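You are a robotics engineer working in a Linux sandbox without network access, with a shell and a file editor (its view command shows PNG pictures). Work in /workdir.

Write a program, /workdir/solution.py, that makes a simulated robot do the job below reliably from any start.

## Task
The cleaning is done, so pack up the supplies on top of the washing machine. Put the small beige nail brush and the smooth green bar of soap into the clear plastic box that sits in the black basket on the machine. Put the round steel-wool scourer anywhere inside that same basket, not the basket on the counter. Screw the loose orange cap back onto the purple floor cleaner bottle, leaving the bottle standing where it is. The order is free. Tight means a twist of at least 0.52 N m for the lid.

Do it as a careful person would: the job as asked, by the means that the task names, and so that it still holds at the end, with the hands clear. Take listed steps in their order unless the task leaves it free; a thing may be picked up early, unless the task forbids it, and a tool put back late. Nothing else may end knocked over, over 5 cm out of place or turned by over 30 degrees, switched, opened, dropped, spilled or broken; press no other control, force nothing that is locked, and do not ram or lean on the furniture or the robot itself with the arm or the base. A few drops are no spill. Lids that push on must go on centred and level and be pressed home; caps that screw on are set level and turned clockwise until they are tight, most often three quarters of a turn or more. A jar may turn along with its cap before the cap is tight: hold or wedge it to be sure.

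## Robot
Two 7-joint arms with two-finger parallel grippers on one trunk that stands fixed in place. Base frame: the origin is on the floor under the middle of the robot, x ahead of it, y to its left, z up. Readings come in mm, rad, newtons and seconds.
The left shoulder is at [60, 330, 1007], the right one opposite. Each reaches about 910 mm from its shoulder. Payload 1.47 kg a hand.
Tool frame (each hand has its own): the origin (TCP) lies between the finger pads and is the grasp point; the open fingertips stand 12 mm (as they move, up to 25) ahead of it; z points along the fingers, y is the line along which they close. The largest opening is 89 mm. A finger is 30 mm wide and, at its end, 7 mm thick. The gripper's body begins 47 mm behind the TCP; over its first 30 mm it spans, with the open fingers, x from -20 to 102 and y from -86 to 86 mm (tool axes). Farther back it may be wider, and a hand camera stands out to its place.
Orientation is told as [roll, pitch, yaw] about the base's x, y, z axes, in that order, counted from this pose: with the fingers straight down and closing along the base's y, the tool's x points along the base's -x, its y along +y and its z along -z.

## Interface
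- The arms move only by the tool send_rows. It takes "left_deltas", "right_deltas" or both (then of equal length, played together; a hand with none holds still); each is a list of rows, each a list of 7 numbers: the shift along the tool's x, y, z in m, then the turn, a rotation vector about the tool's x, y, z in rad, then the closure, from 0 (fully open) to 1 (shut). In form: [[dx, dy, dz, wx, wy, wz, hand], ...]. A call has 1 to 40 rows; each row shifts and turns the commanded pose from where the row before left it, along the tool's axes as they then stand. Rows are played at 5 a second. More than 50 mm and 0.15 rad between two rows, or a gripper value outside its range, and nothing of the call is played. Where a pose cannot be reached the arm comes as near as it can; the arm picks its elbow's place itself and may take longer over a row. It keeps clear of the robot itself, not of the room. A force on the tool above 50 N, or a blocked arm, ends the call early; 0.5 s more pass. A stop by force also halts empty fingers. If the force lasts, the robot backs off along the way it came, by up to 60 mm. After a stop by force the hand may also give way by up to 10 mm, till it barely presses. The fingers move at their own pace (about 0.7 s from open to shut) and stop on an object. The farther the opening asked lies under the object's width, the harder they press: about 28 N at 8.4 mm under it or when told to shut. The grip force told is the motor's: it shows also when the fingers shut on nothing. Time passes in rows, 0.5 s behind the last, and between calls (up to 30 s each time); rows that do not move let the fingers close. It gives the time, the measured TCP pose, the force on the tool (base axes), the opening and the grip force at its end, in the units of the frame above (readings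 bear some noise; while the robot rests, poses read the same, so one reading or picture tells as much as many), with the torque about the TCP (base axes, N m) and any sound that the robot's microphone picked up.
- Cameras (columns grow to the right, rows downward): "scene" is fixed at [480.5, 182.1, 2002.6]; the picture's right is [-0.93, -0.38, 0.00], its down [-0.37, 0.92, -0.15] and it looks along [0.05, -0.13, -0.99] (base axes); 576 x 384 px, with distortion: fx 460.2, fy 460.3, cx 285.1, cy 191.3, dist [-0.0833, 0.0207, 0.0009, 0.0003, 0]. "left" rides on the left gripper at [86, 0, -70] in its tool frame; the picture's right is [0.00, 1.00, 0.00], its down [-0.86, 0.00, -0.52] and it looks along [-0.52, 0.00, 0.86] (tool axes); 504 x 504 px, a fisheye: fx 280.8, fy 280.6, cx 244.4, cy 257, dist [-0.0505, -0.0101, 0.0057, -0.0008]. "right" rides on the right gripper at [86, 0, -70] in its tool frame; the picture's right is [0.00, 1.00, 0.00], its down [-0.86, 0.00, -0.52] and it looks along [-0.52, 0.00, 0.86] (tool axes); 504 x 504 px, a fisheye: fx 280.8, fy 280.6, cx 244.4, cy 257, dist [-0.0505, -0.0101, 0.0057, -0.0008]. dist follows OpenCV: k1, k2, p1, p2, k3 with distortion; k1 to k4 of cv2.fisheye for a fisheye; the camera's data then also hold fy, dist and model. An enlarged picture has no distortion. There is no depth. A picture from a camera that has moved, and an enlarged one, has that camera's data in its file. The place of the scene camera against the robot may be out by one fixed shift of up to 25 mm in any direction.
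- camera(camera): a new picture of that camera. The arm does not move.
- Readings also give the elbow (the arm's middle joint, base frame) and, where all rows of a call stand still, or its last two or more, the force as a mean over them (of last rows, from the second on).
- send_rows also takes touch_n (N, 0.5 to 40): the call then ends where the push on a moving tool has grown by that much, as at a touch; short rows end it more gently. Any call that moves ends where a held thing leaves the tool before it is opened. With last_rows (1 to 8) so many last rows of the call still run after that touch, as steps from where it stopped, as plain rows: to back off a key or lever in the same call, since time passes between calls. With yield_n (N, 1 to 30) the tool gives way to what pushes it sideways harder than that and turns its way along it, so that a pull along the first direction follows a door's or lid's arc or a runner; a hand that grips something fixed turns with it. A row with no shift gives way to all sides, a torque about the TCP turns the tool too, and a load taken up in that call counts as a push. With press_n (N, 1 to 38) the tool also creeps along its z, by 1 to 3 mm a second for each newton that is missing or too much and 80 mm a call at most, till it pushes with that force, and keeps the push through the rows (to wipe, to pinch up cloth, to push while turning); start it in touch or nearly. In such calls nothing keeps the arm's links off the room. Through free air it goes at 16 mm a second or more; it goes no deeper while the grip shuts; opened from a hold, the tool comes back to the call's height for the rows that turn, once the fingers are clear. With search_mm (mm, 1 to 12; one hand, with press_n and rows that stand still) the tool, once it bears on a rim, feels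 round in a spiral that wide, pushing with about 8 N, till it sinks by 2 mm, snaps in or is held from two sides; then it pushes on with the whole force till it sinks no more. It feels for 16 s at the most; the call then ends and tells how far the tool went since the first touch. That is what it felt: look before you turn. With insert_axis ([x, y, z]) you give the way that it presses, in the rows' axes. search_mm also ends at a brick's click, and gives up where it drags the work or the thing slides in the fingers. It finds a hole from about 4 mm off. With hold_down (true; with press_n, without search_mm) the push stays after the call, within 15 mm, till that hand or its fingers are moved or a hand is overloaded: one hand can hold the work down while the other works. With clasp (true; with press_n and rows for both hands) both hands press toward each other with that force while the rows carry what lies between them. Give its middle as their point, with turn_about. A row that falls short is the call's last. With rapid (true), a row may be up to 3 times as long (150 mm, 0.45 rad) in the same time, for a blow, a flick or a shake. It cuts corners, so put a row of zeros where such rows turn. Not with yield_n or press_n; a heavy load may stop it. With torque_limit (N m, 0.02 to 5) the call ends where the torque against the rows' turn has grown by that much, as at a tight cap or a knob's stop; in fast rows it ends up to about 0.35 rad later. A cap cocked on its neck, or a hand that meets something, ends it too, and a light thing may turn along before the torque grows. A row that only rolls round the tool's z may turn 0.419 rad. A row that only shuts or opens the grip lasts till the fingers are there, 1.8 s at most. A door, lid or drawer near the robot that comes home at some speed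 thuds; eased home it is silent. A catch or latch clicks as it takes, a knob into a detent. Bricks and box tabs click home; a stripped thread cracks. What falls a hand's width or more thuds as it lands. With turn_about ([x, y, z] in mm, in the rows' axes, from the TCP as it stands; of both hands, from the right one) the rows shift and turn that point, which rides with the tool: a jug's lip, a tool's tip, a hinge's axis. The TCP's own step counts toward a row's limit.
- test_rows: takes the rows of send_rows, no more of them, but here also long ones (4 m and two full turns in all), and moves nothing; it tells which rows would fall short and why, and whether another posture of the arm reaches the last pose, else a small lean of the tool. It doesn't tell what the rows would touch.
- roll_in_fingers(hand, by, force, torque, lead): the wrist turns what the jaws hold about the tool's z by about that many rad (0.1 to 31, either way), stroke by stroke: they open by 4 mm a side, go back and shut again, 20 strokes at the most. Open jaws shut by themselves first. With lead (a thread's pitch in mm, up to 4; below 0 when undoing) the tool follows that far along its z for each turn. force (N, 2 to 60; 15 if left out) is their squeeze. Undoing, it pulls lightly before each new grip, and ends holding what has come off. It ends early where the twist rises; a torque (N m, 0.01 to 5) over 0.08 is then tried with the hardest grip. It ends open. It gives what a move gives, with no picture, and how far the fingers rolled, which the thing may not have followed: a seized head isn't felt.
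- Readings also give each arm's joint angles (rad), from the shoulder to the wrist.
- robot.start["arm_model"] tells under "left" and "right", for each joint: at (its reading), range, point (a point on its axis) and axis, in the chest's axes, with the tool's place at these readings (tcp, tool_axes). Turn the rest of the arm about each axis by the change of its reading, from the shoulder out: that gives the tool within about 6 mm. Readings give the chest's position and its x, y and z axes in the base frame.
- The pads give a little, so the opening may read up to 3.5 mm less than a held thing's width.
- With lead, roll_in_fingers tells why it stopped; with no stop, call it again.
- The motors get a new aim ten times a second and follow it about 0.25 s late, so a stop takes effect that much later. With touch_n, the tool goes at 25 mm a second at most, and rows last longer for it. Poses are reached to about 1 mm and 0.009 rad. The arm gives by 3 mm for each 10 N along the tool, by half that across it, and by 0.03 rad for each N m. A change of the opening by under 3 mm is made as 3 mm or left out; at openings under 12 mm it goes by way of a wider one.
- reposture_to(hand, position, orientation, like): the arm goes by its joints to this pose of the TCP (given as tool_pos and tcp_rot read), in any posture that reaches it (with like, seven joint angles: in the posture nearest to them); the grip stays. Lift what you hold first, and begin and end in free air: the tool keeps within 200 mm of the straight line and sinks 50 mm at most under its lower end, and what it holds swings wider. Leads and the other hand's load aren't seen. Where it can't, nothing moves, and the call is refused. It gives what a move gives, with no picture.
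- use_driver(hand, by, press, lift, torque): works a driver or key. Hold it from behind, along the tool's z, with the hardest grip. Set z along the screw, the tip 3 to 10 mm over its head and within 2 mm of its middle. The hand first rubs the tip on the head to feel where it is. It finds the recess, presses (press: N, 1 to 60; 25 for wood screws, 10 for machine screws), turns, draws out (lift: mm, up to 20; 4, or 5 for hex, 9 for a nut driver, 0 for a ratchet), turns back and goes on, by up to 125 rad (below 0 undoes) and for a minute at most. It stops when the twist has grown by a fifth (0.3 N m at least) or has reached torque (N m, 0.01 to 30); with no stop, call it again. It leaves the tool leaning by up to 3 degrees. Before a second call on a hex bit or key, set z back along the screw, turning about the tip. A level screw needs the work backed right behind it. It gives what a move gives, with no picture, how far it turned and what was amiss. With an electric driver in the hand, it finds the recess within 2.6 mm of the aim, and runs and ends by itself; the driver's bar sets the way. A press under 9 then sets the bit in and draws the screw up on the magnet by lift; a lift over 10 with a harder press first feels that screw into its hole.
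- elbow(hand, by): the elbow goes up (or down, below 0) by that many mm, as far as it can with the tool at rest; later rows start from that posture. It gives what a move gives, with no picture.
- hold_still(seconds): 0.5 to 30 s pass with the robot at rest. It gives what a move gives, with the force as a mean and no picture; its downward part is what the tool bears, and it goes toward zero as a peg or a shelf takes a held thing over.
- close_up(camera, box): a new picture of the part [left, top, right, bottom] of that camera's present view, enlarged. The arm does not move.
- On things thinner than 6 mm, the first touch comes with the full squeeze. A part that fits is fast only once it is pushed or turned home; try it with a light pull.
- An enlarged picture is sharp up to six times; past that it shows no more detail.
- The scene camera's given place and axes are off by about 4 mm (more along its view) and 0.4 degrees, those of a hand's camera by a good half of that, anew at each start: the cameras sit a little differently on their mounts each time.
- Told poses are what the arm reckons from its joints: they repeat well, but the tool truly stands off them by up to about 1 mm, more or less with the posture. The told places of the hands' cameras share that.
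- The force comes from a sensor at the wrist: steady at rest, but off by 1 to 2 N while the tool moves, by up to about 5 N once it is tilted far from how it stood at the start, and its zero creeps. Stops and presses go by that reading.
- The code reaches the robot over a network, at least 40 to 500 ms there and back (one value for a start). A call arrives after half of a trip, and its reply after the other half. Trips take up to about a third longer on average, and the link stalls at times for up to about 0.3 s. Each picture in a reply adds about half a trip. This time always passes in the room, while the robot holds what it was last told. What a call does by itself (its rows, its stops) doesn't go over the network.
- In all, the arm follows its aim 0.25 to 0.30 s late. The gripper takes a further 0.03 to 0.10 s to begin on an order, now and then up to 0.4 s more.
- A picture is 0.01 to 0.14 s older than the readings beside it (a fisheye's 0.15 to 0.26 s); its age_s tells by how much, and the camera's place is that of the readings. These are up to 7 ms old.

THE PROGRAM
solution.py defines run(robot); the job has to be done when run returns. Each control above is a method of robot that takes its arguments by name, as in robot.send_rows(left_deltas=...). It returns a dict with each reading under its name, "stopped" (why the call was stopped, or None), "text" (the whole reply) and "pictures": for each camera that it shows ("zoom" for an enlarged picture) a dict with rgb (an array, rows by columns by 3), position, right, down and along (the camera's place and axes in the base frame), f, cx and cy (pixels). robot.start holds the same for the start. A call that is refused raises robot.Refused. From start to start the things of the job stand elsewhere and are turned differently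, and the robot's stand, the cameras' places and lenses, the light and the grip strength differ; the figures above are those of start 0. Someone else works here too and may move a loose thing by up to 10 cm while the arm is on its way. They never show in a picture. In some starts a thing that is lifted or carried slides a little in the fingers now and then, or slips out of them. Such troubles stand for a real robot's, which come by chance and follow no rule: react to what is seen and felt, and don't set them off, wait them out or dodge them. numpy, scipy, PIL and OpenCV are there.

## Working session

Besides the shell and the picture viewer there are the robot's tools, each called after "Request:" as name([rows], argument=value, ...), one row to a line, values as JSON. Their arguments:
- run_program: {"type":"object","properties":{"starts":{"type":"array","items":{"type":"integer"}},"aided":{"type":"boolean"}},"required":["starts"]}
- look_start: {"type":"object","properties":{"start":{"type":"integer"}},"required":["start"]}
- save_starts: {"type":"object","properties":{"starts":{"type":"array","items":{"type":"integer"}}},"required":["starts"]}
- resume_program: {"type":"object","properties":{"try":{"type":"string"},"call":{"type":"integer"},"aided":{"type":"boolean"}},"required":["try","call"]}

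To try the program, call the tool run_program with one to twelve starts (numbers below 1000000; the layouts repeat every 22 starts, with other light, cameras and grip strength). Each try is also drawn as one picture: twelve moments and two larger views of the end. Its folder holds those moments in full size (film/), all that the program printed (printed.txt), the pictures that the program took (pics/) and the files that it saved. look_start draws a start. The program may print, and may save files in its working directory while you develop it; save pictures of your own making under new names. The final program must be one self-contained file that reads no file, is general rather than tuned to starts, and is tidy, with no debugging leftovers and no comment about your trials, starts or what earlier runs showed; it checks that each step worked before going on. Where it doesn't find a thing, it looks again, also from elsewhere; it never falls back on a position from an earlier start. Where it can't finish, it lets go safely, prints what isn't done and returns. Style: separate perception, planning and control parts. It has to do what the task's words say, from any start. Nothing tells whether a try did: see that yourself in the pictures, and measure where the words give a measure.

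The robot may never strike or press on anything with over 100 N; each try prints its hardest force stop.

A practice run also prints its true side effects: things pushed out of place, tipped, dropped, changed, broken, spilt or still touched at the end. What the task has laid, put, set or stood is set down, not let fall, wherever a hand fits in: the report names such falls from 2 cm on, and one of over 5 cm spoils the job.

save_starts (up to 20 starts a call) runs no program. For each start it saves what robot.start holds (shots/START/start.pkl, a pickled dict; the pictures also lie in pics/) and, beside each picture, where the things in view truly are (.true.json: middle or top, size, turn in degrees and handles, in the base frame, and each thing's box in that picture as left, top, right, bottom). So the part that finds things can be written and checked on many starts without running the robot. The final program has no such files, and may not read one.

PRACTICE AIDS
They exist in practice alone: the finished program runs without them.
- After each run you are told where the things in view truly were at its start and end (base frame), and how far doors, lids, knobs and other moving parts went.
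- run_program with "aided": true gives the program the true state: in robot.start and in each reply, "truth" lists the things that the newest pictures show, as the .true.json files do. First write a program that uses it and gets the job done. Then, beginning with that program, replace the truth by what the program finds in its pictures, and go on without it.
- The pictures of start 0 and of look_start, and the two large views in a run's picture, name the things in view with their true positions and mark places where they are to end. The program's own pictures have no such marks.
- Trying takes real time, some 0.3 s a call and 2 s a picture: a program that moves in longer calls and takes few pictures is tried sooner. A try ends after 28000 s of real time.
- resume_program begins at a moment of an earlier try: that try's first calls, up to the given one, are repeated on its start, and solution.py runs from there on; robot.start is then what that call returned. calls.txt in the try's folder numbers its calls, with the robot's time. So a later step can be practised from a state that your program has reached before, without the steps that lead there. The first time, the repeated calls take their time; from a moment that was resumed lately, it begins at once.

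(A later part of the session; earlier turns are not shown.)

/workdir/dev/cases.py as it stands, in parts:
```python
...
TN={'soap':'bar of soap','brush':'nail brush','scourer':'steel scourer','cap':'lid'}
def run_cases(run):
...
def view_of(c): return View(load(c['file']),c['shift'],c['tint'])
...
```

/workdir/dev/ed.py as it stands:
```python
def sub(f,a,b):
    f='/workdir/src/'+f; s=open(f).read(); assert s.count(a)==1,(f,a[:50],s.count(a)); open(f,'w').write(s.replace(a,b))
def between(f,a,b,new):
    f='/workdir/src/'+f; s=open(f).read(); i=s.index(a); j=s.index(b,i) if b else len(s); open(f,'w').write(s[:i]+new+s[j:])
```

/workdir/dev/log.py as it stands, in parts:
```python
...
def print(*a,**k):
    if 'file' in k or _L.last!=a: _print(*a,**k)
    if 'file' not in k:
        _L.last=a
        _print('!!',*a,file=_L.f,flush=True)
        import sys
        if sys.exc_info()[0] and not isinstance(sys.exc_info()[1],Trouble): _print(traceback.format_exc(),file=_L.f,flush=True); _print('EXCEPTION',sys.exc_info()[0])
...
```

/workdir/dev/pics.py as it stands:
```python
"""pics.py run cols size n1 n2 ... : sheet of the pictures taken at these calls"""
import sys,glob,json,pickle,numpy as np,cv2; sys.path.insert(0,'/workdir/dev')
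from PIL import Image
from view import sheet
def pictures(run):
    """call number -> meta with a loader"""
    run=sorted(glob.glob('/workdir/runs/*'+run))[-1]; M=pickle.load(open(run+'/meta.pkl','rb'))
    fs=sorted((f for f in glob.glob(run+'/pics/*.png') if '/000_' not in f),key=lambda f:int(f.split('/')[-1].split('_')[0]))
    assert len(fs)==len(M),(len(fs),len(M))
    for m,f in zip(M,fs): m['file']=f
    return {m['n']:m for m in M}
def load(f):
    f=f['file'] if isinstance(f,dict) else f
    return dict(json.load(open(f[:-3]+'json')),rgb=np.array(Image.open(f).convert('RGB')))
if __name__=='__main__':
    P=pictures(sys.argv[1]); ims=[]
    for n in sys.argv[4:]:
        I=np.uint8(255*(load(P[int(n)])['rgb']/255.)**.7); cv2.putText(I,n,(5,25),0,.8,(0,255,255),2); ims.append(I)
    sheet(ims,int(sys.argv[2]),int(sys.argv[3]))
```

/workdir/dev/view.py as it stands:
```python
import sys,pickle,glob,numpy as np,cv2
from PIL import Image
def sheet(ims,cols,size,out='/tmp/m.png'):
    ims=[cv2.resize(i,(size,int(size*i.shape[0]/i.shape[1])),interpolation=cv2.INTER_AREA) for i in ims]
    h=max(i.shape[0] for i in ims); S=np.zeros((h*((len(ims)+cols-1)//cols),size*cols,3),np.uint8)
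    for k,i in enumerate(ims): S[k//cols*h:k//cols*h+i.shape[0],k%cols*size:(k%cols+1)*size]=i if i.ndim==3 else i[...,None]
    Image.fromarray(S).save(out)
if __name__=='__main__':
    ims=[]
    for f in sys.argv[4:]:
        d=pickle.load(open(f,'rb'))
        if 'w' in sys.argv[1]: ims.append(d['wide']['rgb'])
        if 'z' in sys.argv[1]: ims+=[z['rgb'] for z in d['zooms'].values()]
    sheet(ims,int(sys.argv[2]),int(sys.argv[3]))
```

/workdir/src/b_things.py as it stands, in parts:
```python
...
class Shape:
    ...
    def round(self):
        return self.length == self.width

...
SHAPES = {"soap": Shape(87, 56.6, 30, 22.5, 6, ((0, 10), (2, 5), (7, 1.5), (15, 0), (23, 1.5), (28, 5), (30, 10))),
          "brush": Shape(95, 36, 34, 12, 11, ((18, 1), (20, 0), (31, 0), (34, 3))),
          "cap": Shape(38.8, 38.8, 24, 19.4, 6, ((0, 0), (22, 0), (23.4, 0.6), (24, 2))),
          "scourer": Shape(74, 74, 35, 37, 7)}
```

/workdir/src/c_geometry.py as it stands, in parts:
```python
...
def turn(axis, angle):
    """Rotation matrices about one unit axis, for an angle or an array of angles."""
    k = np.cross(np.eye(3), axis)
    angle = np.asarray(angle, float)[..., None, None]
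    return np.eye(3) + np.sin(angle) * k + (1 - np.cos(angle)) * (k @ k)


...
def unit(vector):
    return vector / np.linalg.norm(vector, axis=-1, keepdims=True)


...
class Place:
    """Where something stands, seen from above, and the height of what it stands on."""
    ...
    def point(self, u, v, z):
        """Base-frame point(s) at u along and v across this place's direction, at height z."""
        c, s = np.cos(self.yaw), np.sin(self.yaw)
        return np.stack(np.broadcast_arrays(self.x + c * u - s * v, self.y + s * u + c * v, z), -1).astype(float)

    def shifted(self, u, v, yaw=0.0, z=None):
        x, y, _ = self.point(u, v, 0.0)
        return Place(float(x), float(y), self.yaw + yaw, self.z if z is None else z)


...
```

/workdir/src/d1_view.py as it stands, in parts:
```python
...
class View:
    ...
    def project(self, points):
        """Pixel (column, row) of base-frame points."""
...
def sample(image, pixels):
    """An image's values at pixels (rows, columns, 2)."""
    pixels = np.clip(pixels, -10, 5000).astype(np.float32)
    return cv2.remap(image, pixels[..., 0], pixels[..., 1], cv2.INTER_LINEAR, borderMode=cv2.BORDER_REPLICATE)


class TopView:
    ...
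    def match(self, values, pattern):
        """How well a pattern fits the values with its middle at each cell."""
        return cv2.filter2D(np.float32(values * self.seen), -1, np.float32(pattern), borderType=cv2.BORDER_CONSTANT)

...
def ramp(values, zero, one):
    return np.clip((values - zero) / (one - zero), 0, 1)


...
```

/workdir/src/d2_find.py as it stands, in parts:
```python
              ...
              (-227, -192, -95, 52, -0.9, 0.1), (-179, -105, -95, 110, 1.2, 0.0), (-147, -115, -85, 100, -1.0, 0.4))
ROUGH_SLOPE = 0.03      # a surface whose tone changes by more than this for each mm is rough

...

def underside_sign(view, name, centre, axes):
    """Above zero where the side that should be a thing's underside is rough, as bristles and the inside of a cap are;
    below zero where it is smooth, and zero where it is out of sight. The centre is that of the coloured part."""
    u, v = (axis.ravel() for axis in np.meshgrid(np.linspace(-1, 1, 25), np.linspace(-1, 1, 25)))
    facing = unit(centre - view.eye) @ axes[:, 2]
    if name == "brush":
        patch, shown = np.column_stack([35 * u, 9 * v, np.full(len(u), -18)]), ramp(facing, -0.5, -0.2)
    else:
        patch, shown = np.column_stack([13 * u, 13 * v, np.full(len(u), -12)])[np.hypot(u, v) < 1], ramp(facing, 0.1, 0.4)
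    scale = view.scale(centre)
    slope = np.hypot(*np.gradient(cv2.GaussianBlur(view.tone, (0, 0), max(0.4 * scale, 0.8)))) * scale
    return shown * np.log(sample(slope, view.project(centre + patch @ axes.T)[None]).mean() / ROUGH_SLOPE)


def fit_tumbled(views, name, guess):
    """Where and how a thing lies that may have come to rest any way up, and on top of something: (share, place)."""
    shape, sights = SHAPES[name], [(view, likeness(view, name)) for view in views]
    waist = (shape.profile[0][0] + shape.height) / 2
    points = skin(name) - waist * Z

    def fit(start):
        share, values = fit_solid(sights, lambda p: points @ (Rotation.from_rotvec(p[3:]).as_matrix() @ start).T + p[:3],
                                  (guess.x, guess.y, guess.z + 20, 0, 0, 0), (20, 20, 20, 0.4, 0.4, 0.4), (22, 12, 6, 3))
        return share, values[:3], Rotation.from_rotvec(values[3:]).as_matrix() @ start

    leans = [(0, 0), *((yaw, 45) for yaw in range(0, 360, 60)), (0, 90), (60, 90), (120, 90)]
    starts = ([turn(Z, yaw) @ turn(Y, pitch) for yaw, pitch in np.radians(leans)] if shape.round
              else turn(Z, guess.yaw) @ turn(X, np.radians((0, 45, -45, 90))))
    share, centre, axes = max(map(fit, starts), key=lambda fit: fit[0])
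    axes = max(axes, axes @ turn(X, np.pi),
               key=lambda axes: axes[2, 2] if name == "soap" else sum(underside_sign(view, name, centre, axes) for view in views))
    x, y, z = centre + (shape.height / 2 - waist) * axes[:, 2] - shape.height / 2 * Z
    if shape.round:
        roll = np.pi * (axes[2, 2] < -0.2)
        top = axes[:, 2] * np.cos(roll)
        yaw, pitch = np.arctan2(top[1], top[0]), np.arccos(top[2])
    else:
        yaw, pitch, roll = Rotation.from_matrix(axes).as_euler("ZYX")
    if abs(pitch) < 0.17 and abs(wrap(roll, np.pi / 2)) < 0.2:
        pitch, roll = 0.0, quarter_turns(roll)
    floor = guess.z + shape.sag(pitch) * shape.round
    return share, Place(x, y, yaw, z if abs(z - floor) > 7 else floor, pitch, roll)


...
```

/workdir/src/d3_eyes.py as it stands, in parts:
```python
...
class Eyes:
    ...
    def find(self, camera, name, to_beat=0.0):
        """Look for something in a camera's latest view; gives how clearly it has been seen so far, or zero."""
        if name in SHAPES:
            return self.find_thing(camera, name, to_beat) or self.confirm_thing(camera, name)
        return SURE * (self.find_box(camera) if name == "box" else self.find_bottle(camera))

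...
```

```bash
cd /workdir/dev && cat ed.py && python3 - <<'EOF'
from ed import *
sub('b_things','((18, 1), (20, 0), (31, 0), (34, 3))','((15, 2.5), (17.5, 0), (31, 0), (34, 3))')
between('d2_find','def underside_sign(','def fit_tumbled(','''def underside_sign(view, name, centre, axes):
    """Above zero where the side that should be a thing's underside is rough, as bristles and the inside of a cap are;
    below zero where it is smooth, and zero where it is out of sight. The centre is that of the coloured part."""
    u, v = (axis.ravel() for axis in np.meshgrid(np.linspace(-1, 1, 61), np.linspace(-1, 1, 25)))
    facing, scale = unit(centre - view.eye) @ axes[:, 2], view.scale(centre)
    tone = cv2.GaussianBlur(view.tone, (0, 0), max(0.4 * scale, 0.8))

    def on(image, patch):
        return sample(image, view.project(centre + patch @ axes.T)[None])

    if name == "brush":
        patch = np.column_stack([35 * u, 9 * v, np.full(len(u), -19)])
        stripes = np.median(np.abs(on(tone, patch + X / 2) - on(tone, patch - X / 2)))
        return ramp(facing, -0.5, -0.2) * np.log(stripes / BRISTLE_SLOPE + 0.1)
    patch = np.column_stack([13 * u, 13 * v, np.full(len(u), -12)])[np.hypot(u, v) < 1]
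    return ramp(facing, 0.1, 0.4) * np.log(on(np.hypot(*np.gradient(tone)), patch).mean() * scale / THREAD_SLOPE + 0.1)


''')
sub('d2_find','ROUGH_SLOPE = 0.03      # a surface whose tone changes by more than this for each mm is rough','BRISTLE_SLOPE, THREAD_SLOPE = 0.022, 0.033     # the tone changes by more than this for each mm across bristles and inside a cap')
between('d2_find','    share, centre, axes = max(map(fit, starts)','    x, y, z = centre +','''    def merit(share, centre, axes):
        return share + 0.06 * (axes[2, 2] if name == "soap" else np.mean([underside_sign(view, name, centre, axes) for view in views]))

    either_way = [(share, centre, axes @ turn(X, flip)) for share, centre, axes in map(fit, starts) for flip in (0, np.pi)]
    share, centre, axes = max(either_way, key=lambda fit: merit(*fit))
''')
EOF
grep -n "def fit_tumbled" -A 34 ../src/d2_find.py
cat > d37.py <<'EOF'
from cases import *
import re
for d in sorted(glob.glob('/workdir/runs/'+sys.argv[1]+'_*')):
    run=d.split('/')[-1]; C={c['n']:c for c in run_cases(run)}
    for name,n in re.findall(r'fit_tumbled (\w+) 3 views #(\d+)',open(d+'/log.txt').read()):
        n=int(n); cs=[C[k] for k in(n-6,n-3,n)]; t=next((c['truth'][TN[name]] for c in cs[::-1] if TN[name] in c['truth']),None)
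        if len(sys.argv)>2 and name!=sys.argv[2] or not t: continue
        p=Place(*t['centre'][:2],np.radians(t['yaw'])); V=[view_of(c) for c in cs]; s,q=fit_tumbled(V,name,p.shifted(4,-4,.1))
        ax=turn(Z,q.yaw)@turn(Y,q.pitch)@turn(X,q.roll); cen=q.point(0,0,q.z+SHAPES[name].height/2); w=cen+ax[:,2]*7.5*(name=='brush')
        print(run[-3:],n,name,'share %.2f'%s,'err',(cen-t['centre']).round(),'tilt %.0f true'%np.degrees(np.arccos(ax[2,2])),t.get('tilt'),*(np.round([underside_sign(v,name,w,a) for v in V],1) for a in(ax,ax@turn(X,np.pi))))
EOF
export OMP_NUM_THREADS=1; python3 d37.py 026 > /tmp/a & python3 d37.py 027; wait; cat /tmp/a
```

```text
def sub(f,a,b):
    f='/workdir/src/'+f; s=open(f).read(); assert s.count(a)==1,(f,a[:50],s.count(a)); open(f,'w').write(s.replace(a,b))
def between(f,a,b,new):
    f='/workdir/src/'+f; s=open(f).read(); i=s.index(a); j=s.index(b,i) if b else len(s); open(f,'w').write(s[:i]+new+s[j:])
161:def fit_tumbled(views, name, guess):
162-    """Where and how a thing lies that may have come to rest any way up, and on top of something: (share, place)."""
163-    shape, sights = SHAPES[name], [(view, likeness(view, name)) for view in views]
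164-    waist = (shape.profile[0][0] + shape.height) / 2
165-    points = skin(name) - waist * Z
166-
167-    def fit(start):
168-        share, values = fit_solid(sights, lambda p: points @ (Rotation.from_rotvec(p[3:]).as_matrix() @ start).T + p[:3],
169-                                  (guess.x, guess.y, guess.z + 20, 0, 0, 0), (20, 20, 20, 0.4, 0.4, 0.4), (22, 12, 6, 3))
170-        return share, values[:3], Rotation.from_rotvec(values[3:]).as_matrix() @ start
171-
172-    leans = [(0, 0), *((yaw, 45) for yaw in range(0, 360, 60)), (0, 90), (60, 90), (120, 90)]
173-    starts = ([turn(Z, yaw) @ turn(Y, pitch) for yaw, pitch in np.radians(leans)] if shape.round
174-              else turn(Z, guess.yaw) @ turn(X, np.radians((0, 45, -45, 90))))
175-    share, centre, axes = max(map(fit, starts), key=lambda fit: fit[0])
176-    axes = max(axes, axes @ turn(X, np.pi),
177-               key=lambda axes: axes[2, 2] if name == "soap" else sum(underside_sign(view, name, centre, axes) for view in views))
178-    x, y, z = centre + (shape.height / 2 - waist) * axes[:, 2] - shape.height / 2 * Z
179-    if shape.round:
180-        roll = np.pi * (axes[2, 2] < -0.2)
181-        top = axes[:, 2] * np.cos(roll)
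182-        yaw, pitch = np.arctan2(top[1], top[0]), np.arccos(top[2])
183-    else:
184-        yaw, pitch, roll = Rotation.from_matrix(axes).as_euler("ZYX")
185-    if abs(pitch) < 0.17 and abs(wrap(roll, np.pi / 2)) < 0.2:
186-        pitch, roll = 0.0, quarter_turns(roll)
187-    floor = guess.z + shape.sag(pitch) * shape.round
188-    return share, Place(x, y, yaw, z if abs(z - floor) > 7 else floor, pitch, roll)
189-
190-
191-def fit_held(view, grip, position, axes):
192-    """How a thing sits in the fingers of a tool at this pose: (share, grip)."""
193-    points, image = skin(grip.name, roll=grip.roll), likeness(view, grip.name)
194-
195-    def slid(p):
165 49 cap share 0.84 err [1. 2. 1.] tilt 141 true 40 [-0.   0.1  0. ] [0. 0. 0.]
165 82 cap share 0.65 err [-1.  0. -0.] tilt 91 true 90 [1. 0. 0.] [ 0.  0. -0.]
165 120 cap share 0.72 err [-1. -1.  0.] tilt 0 true 0 [ 0.  0. -0.] [-1.8 -1.8 -1.9]
165 147 cap share 0.58 err [-2. -1.  0.] tilt 0 true 0 [ 0.  0. -0.] [-2. -2. -2.]
165 181 cap share 0.79 err [2. 1. 0.] tilt 0 true 0 [0. 0. 0.] [-0.2 -0.2 -0.3]
165 281 soap share 0.70 err [ 1.  1. -1.] tilt 14 true 4 [0. 0. 0.] [0.8 0.6 0.9]
165 323 soap share 0.78 err [ 0.  1. -2.] tilt 21 true 7 [0. 0. 0.] [1.  0.8 0.8]
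165 356 soap share 0.71 err [-1.  2. -1.] tilt 20 true 4 [0. 0. 0.] [1.  0.9 0.8]
165 409 brush share 0.79 err [14. -5.  7.] tilt 112 true 77 [1.9 2.  2.2] [2.1 0.  0. ]
165 440 brush share 0.81 err [15. -3.  6.] tilt 112 true 77 [1.5 2.  2.1] [2.2 0.  0. ]
165 475 brush share 0.81 err [0. 2. 4.] tilt 180 true 180 [1.9 2.2 1.9] [0. 0. 0.]
165 773 soap share 0.71 err [0. 2. 0.] tilt 0 true 11 [0. 0. 0.] [0.9 0.9 0.9]
167 46 cap share 0.84 err [2. 1. 6.] tilt 55 true 57 [ 0.  0. -0.] [-1.3  0.8 -1. ]
167 76 cap share 0.59 err [2. 1. 0.] tilt 0 true 0 [-0.  0. -0.] [-2.2 -2.2 -2.2]
167 189 soap share 0.70 err [-2. -1. -0.] tilt 34 true 35 [0. 0. 0.] [0.5 0.8 0.8]
167 243 brush share 0.83 err [ 0. -1.  0.] tilt 0 true 0 [-0. -0. -0.] [-0.8 -0.9 -0.5]
167 276 brush share 0.71 err [ 4.  0. -1.] tilt 90 true 90 [2.6 2.2 2.1] [0.8 0.5 0.1]
167 299 brush share 0.76 err [ 4.  1. -1.] tilt 90 true 90 [2.4 2.2 2.2] [0.6 0.5 0.8]
167 387 brush share 0.64 err [ 1.  2. -1.] tilt 90 true 90 [1.1 1.7 2.4] [ 1.4 -0.5  2.3]
167 413 brush share 0.75 err [ 4. -1. -1.] tilt 90 true 90 [2.5 2.5 2.1] [0.8 0.5 0.1]
167 442 brush share 0.68 err [-11.  12.   5.] tilt 109 true 80 [2.2 1.5 1.9] [0.  1.8 2.6]
167 470 brush share 0.89 err [-10.  10.   9.] tilt 119 true 70 [1.8 2.  1.7] [0.  0.3 2.6]
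169 56 cap share 0.76 err [0. 1. 1.] tilt 0 true 0 [0. 0. 0.] [-0.9 -1.6 -1.5]
169 158 soap share 0.83 err [0. 1. 2.] tilt 0 true 180 [0. 0. 0.] [0.1 0.2 0.3]
169 227 brush share 0.83 err [1. 0. 0.] tilt 180 true 180 [2. 2. 2.] [0. 0. 0.]
169 263 brush share 0.86 err [-0.  0.  6.] tilt 180 true 180 [1.9 2.1 2. ] [0. 0. 0.]
169 295 brush share 0.86 err [-1.  0.  5.] tilt 180 true 180 [1.9 2.1 2.1] [0. 0. 0.]
169 512 brush share 0.55 err [-2. -2.  4.] tilt 74 true 83 [2.4 2.4 1.3] [1.4 1.5 1.4]
169 541 brush share 0.89 err [-2. -1.  0.] tilt 0 true 0 [ 0. -0.  0.] [-0.  -0.4 -0.4]
169 568 brush share 0.92 err [-2. -1.  0.] tilt 0 true 0 [ 0. -0.  0.] [-0.  -0.4 -0.4]
164 47 cap share 0.90 err [-0.  2. -6.] tilt 0 true 0 [0. 0. 0.] [-1.  -1.1 -0.5]
165 49 cap share 0.87 err [1. 2. 1.] tilt 144 true 34 [-0.   0.1 -0. ] [0. 0. 0.]
166 43 cap share 0.89 err [-0. -4. -6.] tilt 0 true 0 [0. 0. 0.] [-1.3 -0.9 -1.3]
167 46 cap share 0.65 err [2. 1. 2.] tilt 90 true 90 [0.7 1.7 0. ] [ 0.  -0.   0.4]
168 47 cap share 0.87 err [-1.  2.  1.] tilt 15 true 13 [-0.  0.  0.] [-1.1 -0.7 -1.2]
169 49 cap share 0.74 err [-2. -1.  0.] tilt 180 true 180 [1.4 1.  1.6] [0. 0. 0.]Traceback (most recent call last):
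  File "<stdin>", line 2, in <module>
  File "/workdir/dev/ed.py", line 2, in sub
    f='/workdir/src/'+f; s=open(f).read(); assert s.count(a)==1,(f,a[:50],s.count(a)); open(f,'w').write(s.replace(a,b))
                           ~~~~^^^
FileNotFoundError: [Errno 2] No such file or directory: '/workdir/src/b_things'
```

```bash
cd /workdir/dev && sed -i "s#f='/workdir/src/'+f;#f='/workdir/src/'+f.replace('.py','')+'.py';#" ed.py && python3 - <<'EOF'
from ed import *
sub('b_things','((18, 1), (20, 0), (31, 0), (34, 3))','((15, 2.5), (17.5, 0), (31, 0), (34, 3))')
between('d2_find','def underside_sign(','def fit_tumbled(','''def underside_sign(view, name, centre, axes):
    """Above zero where the side that should be a thing's underside is rough, as bristles and the inside of a cap are;
    below zero where it is smooth, and zero where it is out of sight. The centre is that of the coloured part."""
    u, v = (axis.ravel() for axis in np.meshgrid(np.linspace(-1, 1, 61), np.linspace(-1, 1, 25)))
    facing, scale = unit(centre - view.eye) @ axes[:, 2], view.scale(centre)
    tone = cv2.GaussianBlur(view.tone, (0, 0), max(0.4 * scale, 0.8))

    def on(image, patch):
        return sample(image, view.project(centre + patch @ axes.T)[None])

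    if name == "brush":
        patch = np.column_stack([35 * u, 9 * v, np.full(len(u), -19)])
        stripes = np.median(np.abs(on(tone, patch + X / 2) - on(tone, patch - X / 2)))
        return ramp(facing, -0.5, -0.2) * np.log(stripes / BRISTLE_SLOPE + 0.1)
    patch = np.column_stack([13 * u, 13 * v, np.full(len(u), -12)])[np.hypot(u, v) < 1]
    return ramp(facing, 0.1, 0.4) * np.log(on(np.hypot(*np.gradient(tone)), patch).mean() * scale / THREAD_SLOPE + 0.1)


''')
sub('d2_find','ROUGH_SLOPE = 0.03      # a surface whose tone changes by more than this for each mm is rough','BRISTLE_SLOPE, THREAD_SLOPE = 0.022, 0.033     # the tone changes by more than this for each mm across bristles and inside a cap')
between('d2_find','    share, centre, axes = max(map(fit, starts)','    x, y, z = centre +','''    either_way = [(share, centre, axes @ turn(X, flip)) for share, centre, axes in map(fit, starts) for flip in (0, np.pi)]
    share, centre, axes = max(either_way, key=lambda fit: merit(*fit))
''')
sub('d2_find','''    leans = [(0, 0)''','''    def merit(share, centre, axes):
        return share + 0.06 * (axes[2, 2] if name == "soap" else np.mean([underside_sign(view, name, centre, axes) for view in views]))

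    leans = [(0, 0)''')
EOF
export OMP_NUM_THREADS=1; python3 d37.py 026 > /tmp/a & python3 d37.py 027; wait; cat /tmp/a; python3 pics.py 027_start165 3 330 43 46 49
```

```text
165 49 cap share 0.84 err [1. 2. 1.] tilt 141 true 40 [0.  0.1 0. ] [0. 0. 0.]
165 82 cap share 0.65 err [-1.  0. -0.] tilt 91 true 90 [0.9 0.  0. ] [ 0.  0. -0.]
165 120 cap share 0.72 err [-1. -1.  0.] tilt 0 true 0 [ 0.  0. -0.] [-1.4 -1.4 -1.5]
165 147 cap share 0.58 err [-2. -1.  0.] tilt 0 true 0 [ 0.  0. -0.] [-1.5 -1.5 -1.5]
165 181 cap share 0.79 err [2. 1. 0.] tilt 0 true 0 [0. 0. 0.] [-0.1 -0.2 -0.2]
165 281 soap share 0.70 err [ 1.  1. -1.] tilt 14 true 4 [0. 0. 0.] [0.8 0.6 0.8]
165 323 soap share 0.78 err [ 0.  1. -2.] tilt 21 true 7 [0. 0. 0.] [1.  0.8 0.7]
165 356 soap share 0.71 err [-1.  2. -1.] tilt 20 true 4 [0. 0. 0.] [0.9 0.8 0.8]
165 409 brush share 0.80 err [14. -4.  5.] tilt 106 true 77 [0.6 0.7 0.9] [2.  0.  0.1]
165 440 brush share 0.82 err [ 0.  2. -6.] tilt 74 true 77 [2.1 0.  0. ] [0.4 0.7 0.8]
165 475 brush share 0.79 err [1. 2. 2.] tilt 180 true 180 [1.4 2.  1.3] [0. 0. 0.]
165 773 soap share 0.71 err [0. 2. 0.] tilt 0 true 11 [0. 0. 0.] [0.8 0.8 0.8]
167 46 cap share 0.84 err [2. 1. 6.] tilt 55 true 57 [ 0.  0. -0.] [-1.   0.7 -0.8]
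167 76 cap share 0.59 err [2. 1. 0.] tilt 0 true 0 [-0.  0. -0.] [-1.6 -1.6 -1.6]
167 189 soap share 0.70 err [-2. -1. -0.] tilt 34 true 35 [0. 0. 0.] [0.5 0.8 0.7]
167 243 brush share 0.89 err [ 0. -1.  0.] tilt 0 true 0 [-0. -0. -0.] [-1.2 -1.3 -0.8]
167 276 brush share 0.79 err [2. 0. 6.] tilt 90 true 90 [2.6 2.2 2. ] [ 0.   0.  -0.3]
167 299 brush share 0.87 err [ 2.  1. -1.] tilt 90 true 90 [2.5 2.4 2.2] [ 0.1 -0.1  0.1]
167 387 brush share 0.78 err [ 1.  2. -1.] tilt 90 true 90 [0.7 1.8 2.4] [-0.1 -0.9 -0.2]
167 413 brush share 0.86 err [ 2. -0. -1.] tilt 90 true 90 [2.5 2.7 2.2] [-0.   0.1 -0.4]
167 442 brush share 0.78 err [1. 2. 3.] tilt 77 true 80 [0.1 1.4 2.2] [0.6 0.4 0.4]
167 470 brush share 0.92 err [2. 2. 2.] tilt 67 true 70 [-0.   0.6  2.5] [-0.7  0.4  0.3]
169 56 cap share 0.76 err [0. 1. 1.] tilt 0 true 0 [0. 0. 0.] [-0.7 -1.2 -1.2]
169 158 soap share 0.83 err [0. 1. 2.] tilt 0 true 180 [0. 0. 0.] [0.1 0.1 0.3]
169 227 brush share 0.84 err [0. 0. 0.] tilt 180 true 180 [1.5 1.9 1.6] [0. 0. 0.]
169 263 brush share 0.90 err [-0.  0.  3.] tilt 180 true 180 [1.2 2.  1.3] [ 0. -0.  0.]
169 295 brush share 0.89 err [-1.  0.  3.] tilt 180 true 180 [1.4 2.  1.5] [0. 0. 0.]
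169 512 brush share 0.72 err [-2.  0. -4.] tilt 90 true 83 [2.  2.2 1.6] [-0.1 -0.1 -0.4]
169 541 brush share 0.83 err [-2. -1.  0.] tilt 0 true 0 [-0. -0. -0.] [-0.3 -0.8 -0.8]
169 568 brush share 0.86 err [-2. -1.  0.] tilt 0 true 0 [-0. -0. -0.] [-0.3 -0.8 -0.8]
164 47 cap share 0.90 err [-0.  2. -6.] tilt 0 true 0 [0. 0. 0.] [-0.8 -0.9 -0.4]
165 49 cap share 0.87 err [1. 2. 1.] tilt 144 true 34 [-0.   0.1  0. ] [0. 0. 0.]
166 43 cap share 0.89 err [-0. -4. -6.] tilt 0 true 0 [0. 0. 0.] [-1.1 -0.8 -1. ]
167 46 cap share 0.65 err [2. 1. 2.] tilt 90 true 90 [0.6 1.7 0. ] [ 0.  -0.   0.4]
168 47 cap share 0.87 err [-1.  2.  1.] tilt 15 true 13 [-0.  0.  0.] [-0.9 -0.6 -1. ]
169 49 cap share 0.74 err [-2. -1.  0.] tilt 180 true 180 [1.3 1.  1.5] [0. 0. 0.]
```

View /tmp/m.png

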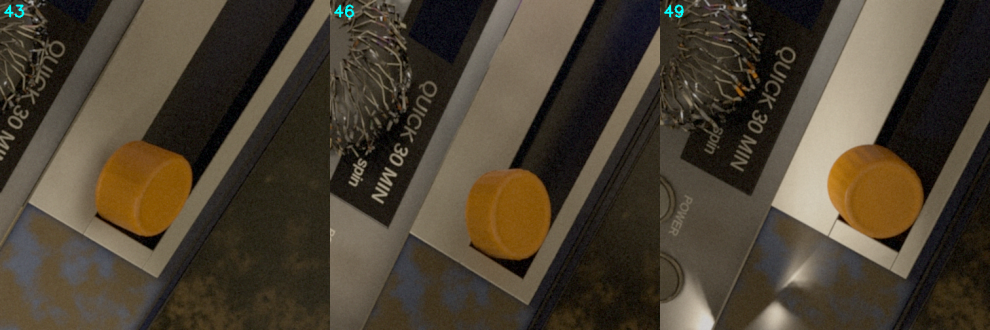

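```bash
cd /workdir/dev && cat > d38.py <<'EOF'
from cases import *
import re
out=[]
for d in sorted(glob.glob('/workdir/runs/02[67]_*')):
    run=d.split('/')[-1]; C={c['n']:c for c in run_cases(run)}
    for name,n in re.findall(r'fit_tumbled (cap) 3 views #(\d+)',open(d+'/log.txt').read()):
        n=int(n); cs=[C[k] for k in(n-6,n-3,n)]; t=next((c['truth'][TN[name]] for c in cs[::-1] if TN[name] in c['truth']),None)
        p=Place(*t['centre'][:2],np.radians(t['yaw'])); V=[view_of(c) for c in cs]; s,q=fit_tumbled(V,name,p.shifted(4,-4,.1))
        ax=turn(Z,q.yaw)@turn(Y,q.pitch)@turn(X,q.roll); cen=q.point(0,0,q.z+12)
        if abs(np.degrees(np.arccos(ax[2,2]))-t['tilt'])>60: ax=ax@turn(X,np.pi)
        u,v=(a.ravel() for a in np.meshgrid(np.linspace(-1,1,25),np.linspace(-1,1,25))); patch=np.column_stack([13*u,13*v,np.full(len(u),-12)])[np.hypot(u,v)<1]
        for lab,a in(('open',ax),('shut',ax@turn(X,np.pi))):
            for w in V:
                f=unit(cen-w.eye)@a[:,2]; sc=w.scale(cen)
                if f>.2:
                    r=[]
                    for b in(.4,.8,1.3):
                        tone=cv2.GaussianBlur(w.tone,(0,0),max(b*sc,.8)); px=w.project(cen+patch@a.T)[None]
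                        r+=[sample(np.hypot(*np.gradient(tone)),px).mean()*sc]
                    out.append((lab,run[-3:],n,round(f,2),*np.round(r+[sample(tone,px).std()],3)))
for o in sorted(out,key=lambda o:(o[0],-o[5] if o[0]=='shut' else o[5])):
    if o[0]=='open' or o[5]>.008: print(*o)
EOF
OMP_NUM_THREADS=1 python3 d38.py
```

```text
open 169 49 0.92 0.084 0.053 0.045 0.265
open 165 82 0.32 0.11 0.081 0.074 0.067
open 169 49 0.96 0.121 0.083 0.066 0.454
open 169 49 0.95 0.149 0.108 0.084 0.441
open 167 46 0.33 0.3 0.193 0.124 0.215
shut 165 82 0.29 0.028 0.03 0.042 0.068
shut 164 47 0.95 0.019 0.016 0.015 0.105
shut 167 46 0.48 0.011 0.013 0.025 0.049
shut 165 49 0.82 0.034 0.012 0.006 0.019
shut 169 56 0.95 0.012 0.012 0.012 0.046
shut 165 49 0.86 0.033 0.011 0.005 0.014
shut 165 49 0.57 0.03 0.011 0.006 0.015
shut 165 49 0.61 0.029 0.01 0.006 0.02
shut 165 49 0.92 0.03 0.01 0.005 0.025
shut 165 49 0.9 0.03 0.01 0.006 0.031
shut 165 181 0.92 0.025 0.009 0.004 0.013
```

```bash
cd /workdir && python3 - <<'EOF'
import glob,re
for f in sorted(glob.glob('runs/02[1-4]_*/log.txt')):
    L=open(f).read().split('\n'); cur=None
    for i,l in enumerate(L):
        if re.match(r'^[A-Z_]+ ',l): cur=l
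        if cur and cur.startswith('PICK') and 'TOUCH' in l: print(f[5:17],cur,l[l.index('['):][:26],re.search(r'row \d+',l)[0],'|',L[i+2][L[i+2].find('['):][:42])
EOF
```

```text
(no output)
```

```bash
cd /workdir && ls runs | tr '\n' ' ' | cut -c1-1500; grep -c TOUCH runs/023_*/log.txt | head -3; grep -h -A1 "touch_n" runs/02[1-3]_*/log.txt | grep -c TOUCH; grep -l "^PICK" runs/02[1-4]_*/log.txt | wc -l
```

```text
003_start0 004_start0 005_start18 006_start1 007_start2 008_start2 009_start0 009_start19 010_start0 010_start19 011_start45 011_start52 011_start61 013_start100 014_start100 015_start100 016_start100 017_start100 018_start101 018_start102 018_start103 018_start104 018_start105 018_start106 019_start101 019_start104 019_start106 020_start110 020_start111 020_start112 020_start113 020_start114 020_start115 020_start116 020_start117 020_start118 020_start119 020_start120 020_start121 021_start112 021_start115 021_start116 021_start119 021_start120 021_start122 021_start123 021_start124 021_start125 021_start126 021_start127 021_start129 022_start128 022_start130 022_start131 022_start132 022_start133 022_start134 022_start135 022_start136 022_start137 022_start138 022_start139 022_start140 023_start139 023_start141 023_start142 023_start143 023_start144 023_start145 023_start146 023_start147 023_start148 023_start149 023_start150 023_start151 024_start152 024_start154 024_start156 024_start158 024_start160 024_start162 025_start1000 025_start1001 025_start1002 025_start1003 025_start1004 025_start1005 025_start1006 025_start1007 025_start1008 025_start1009 025_start1010 025_start1011 026_start164 026_start165 026_start166 026_start167 026_start168 026_start169 027_start165 027_start167 027_start169 
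runs/023_start139/log.txt:5
runs/023_start141/log.txt:5
runs/023_start142/log.txt:4
159
42
```

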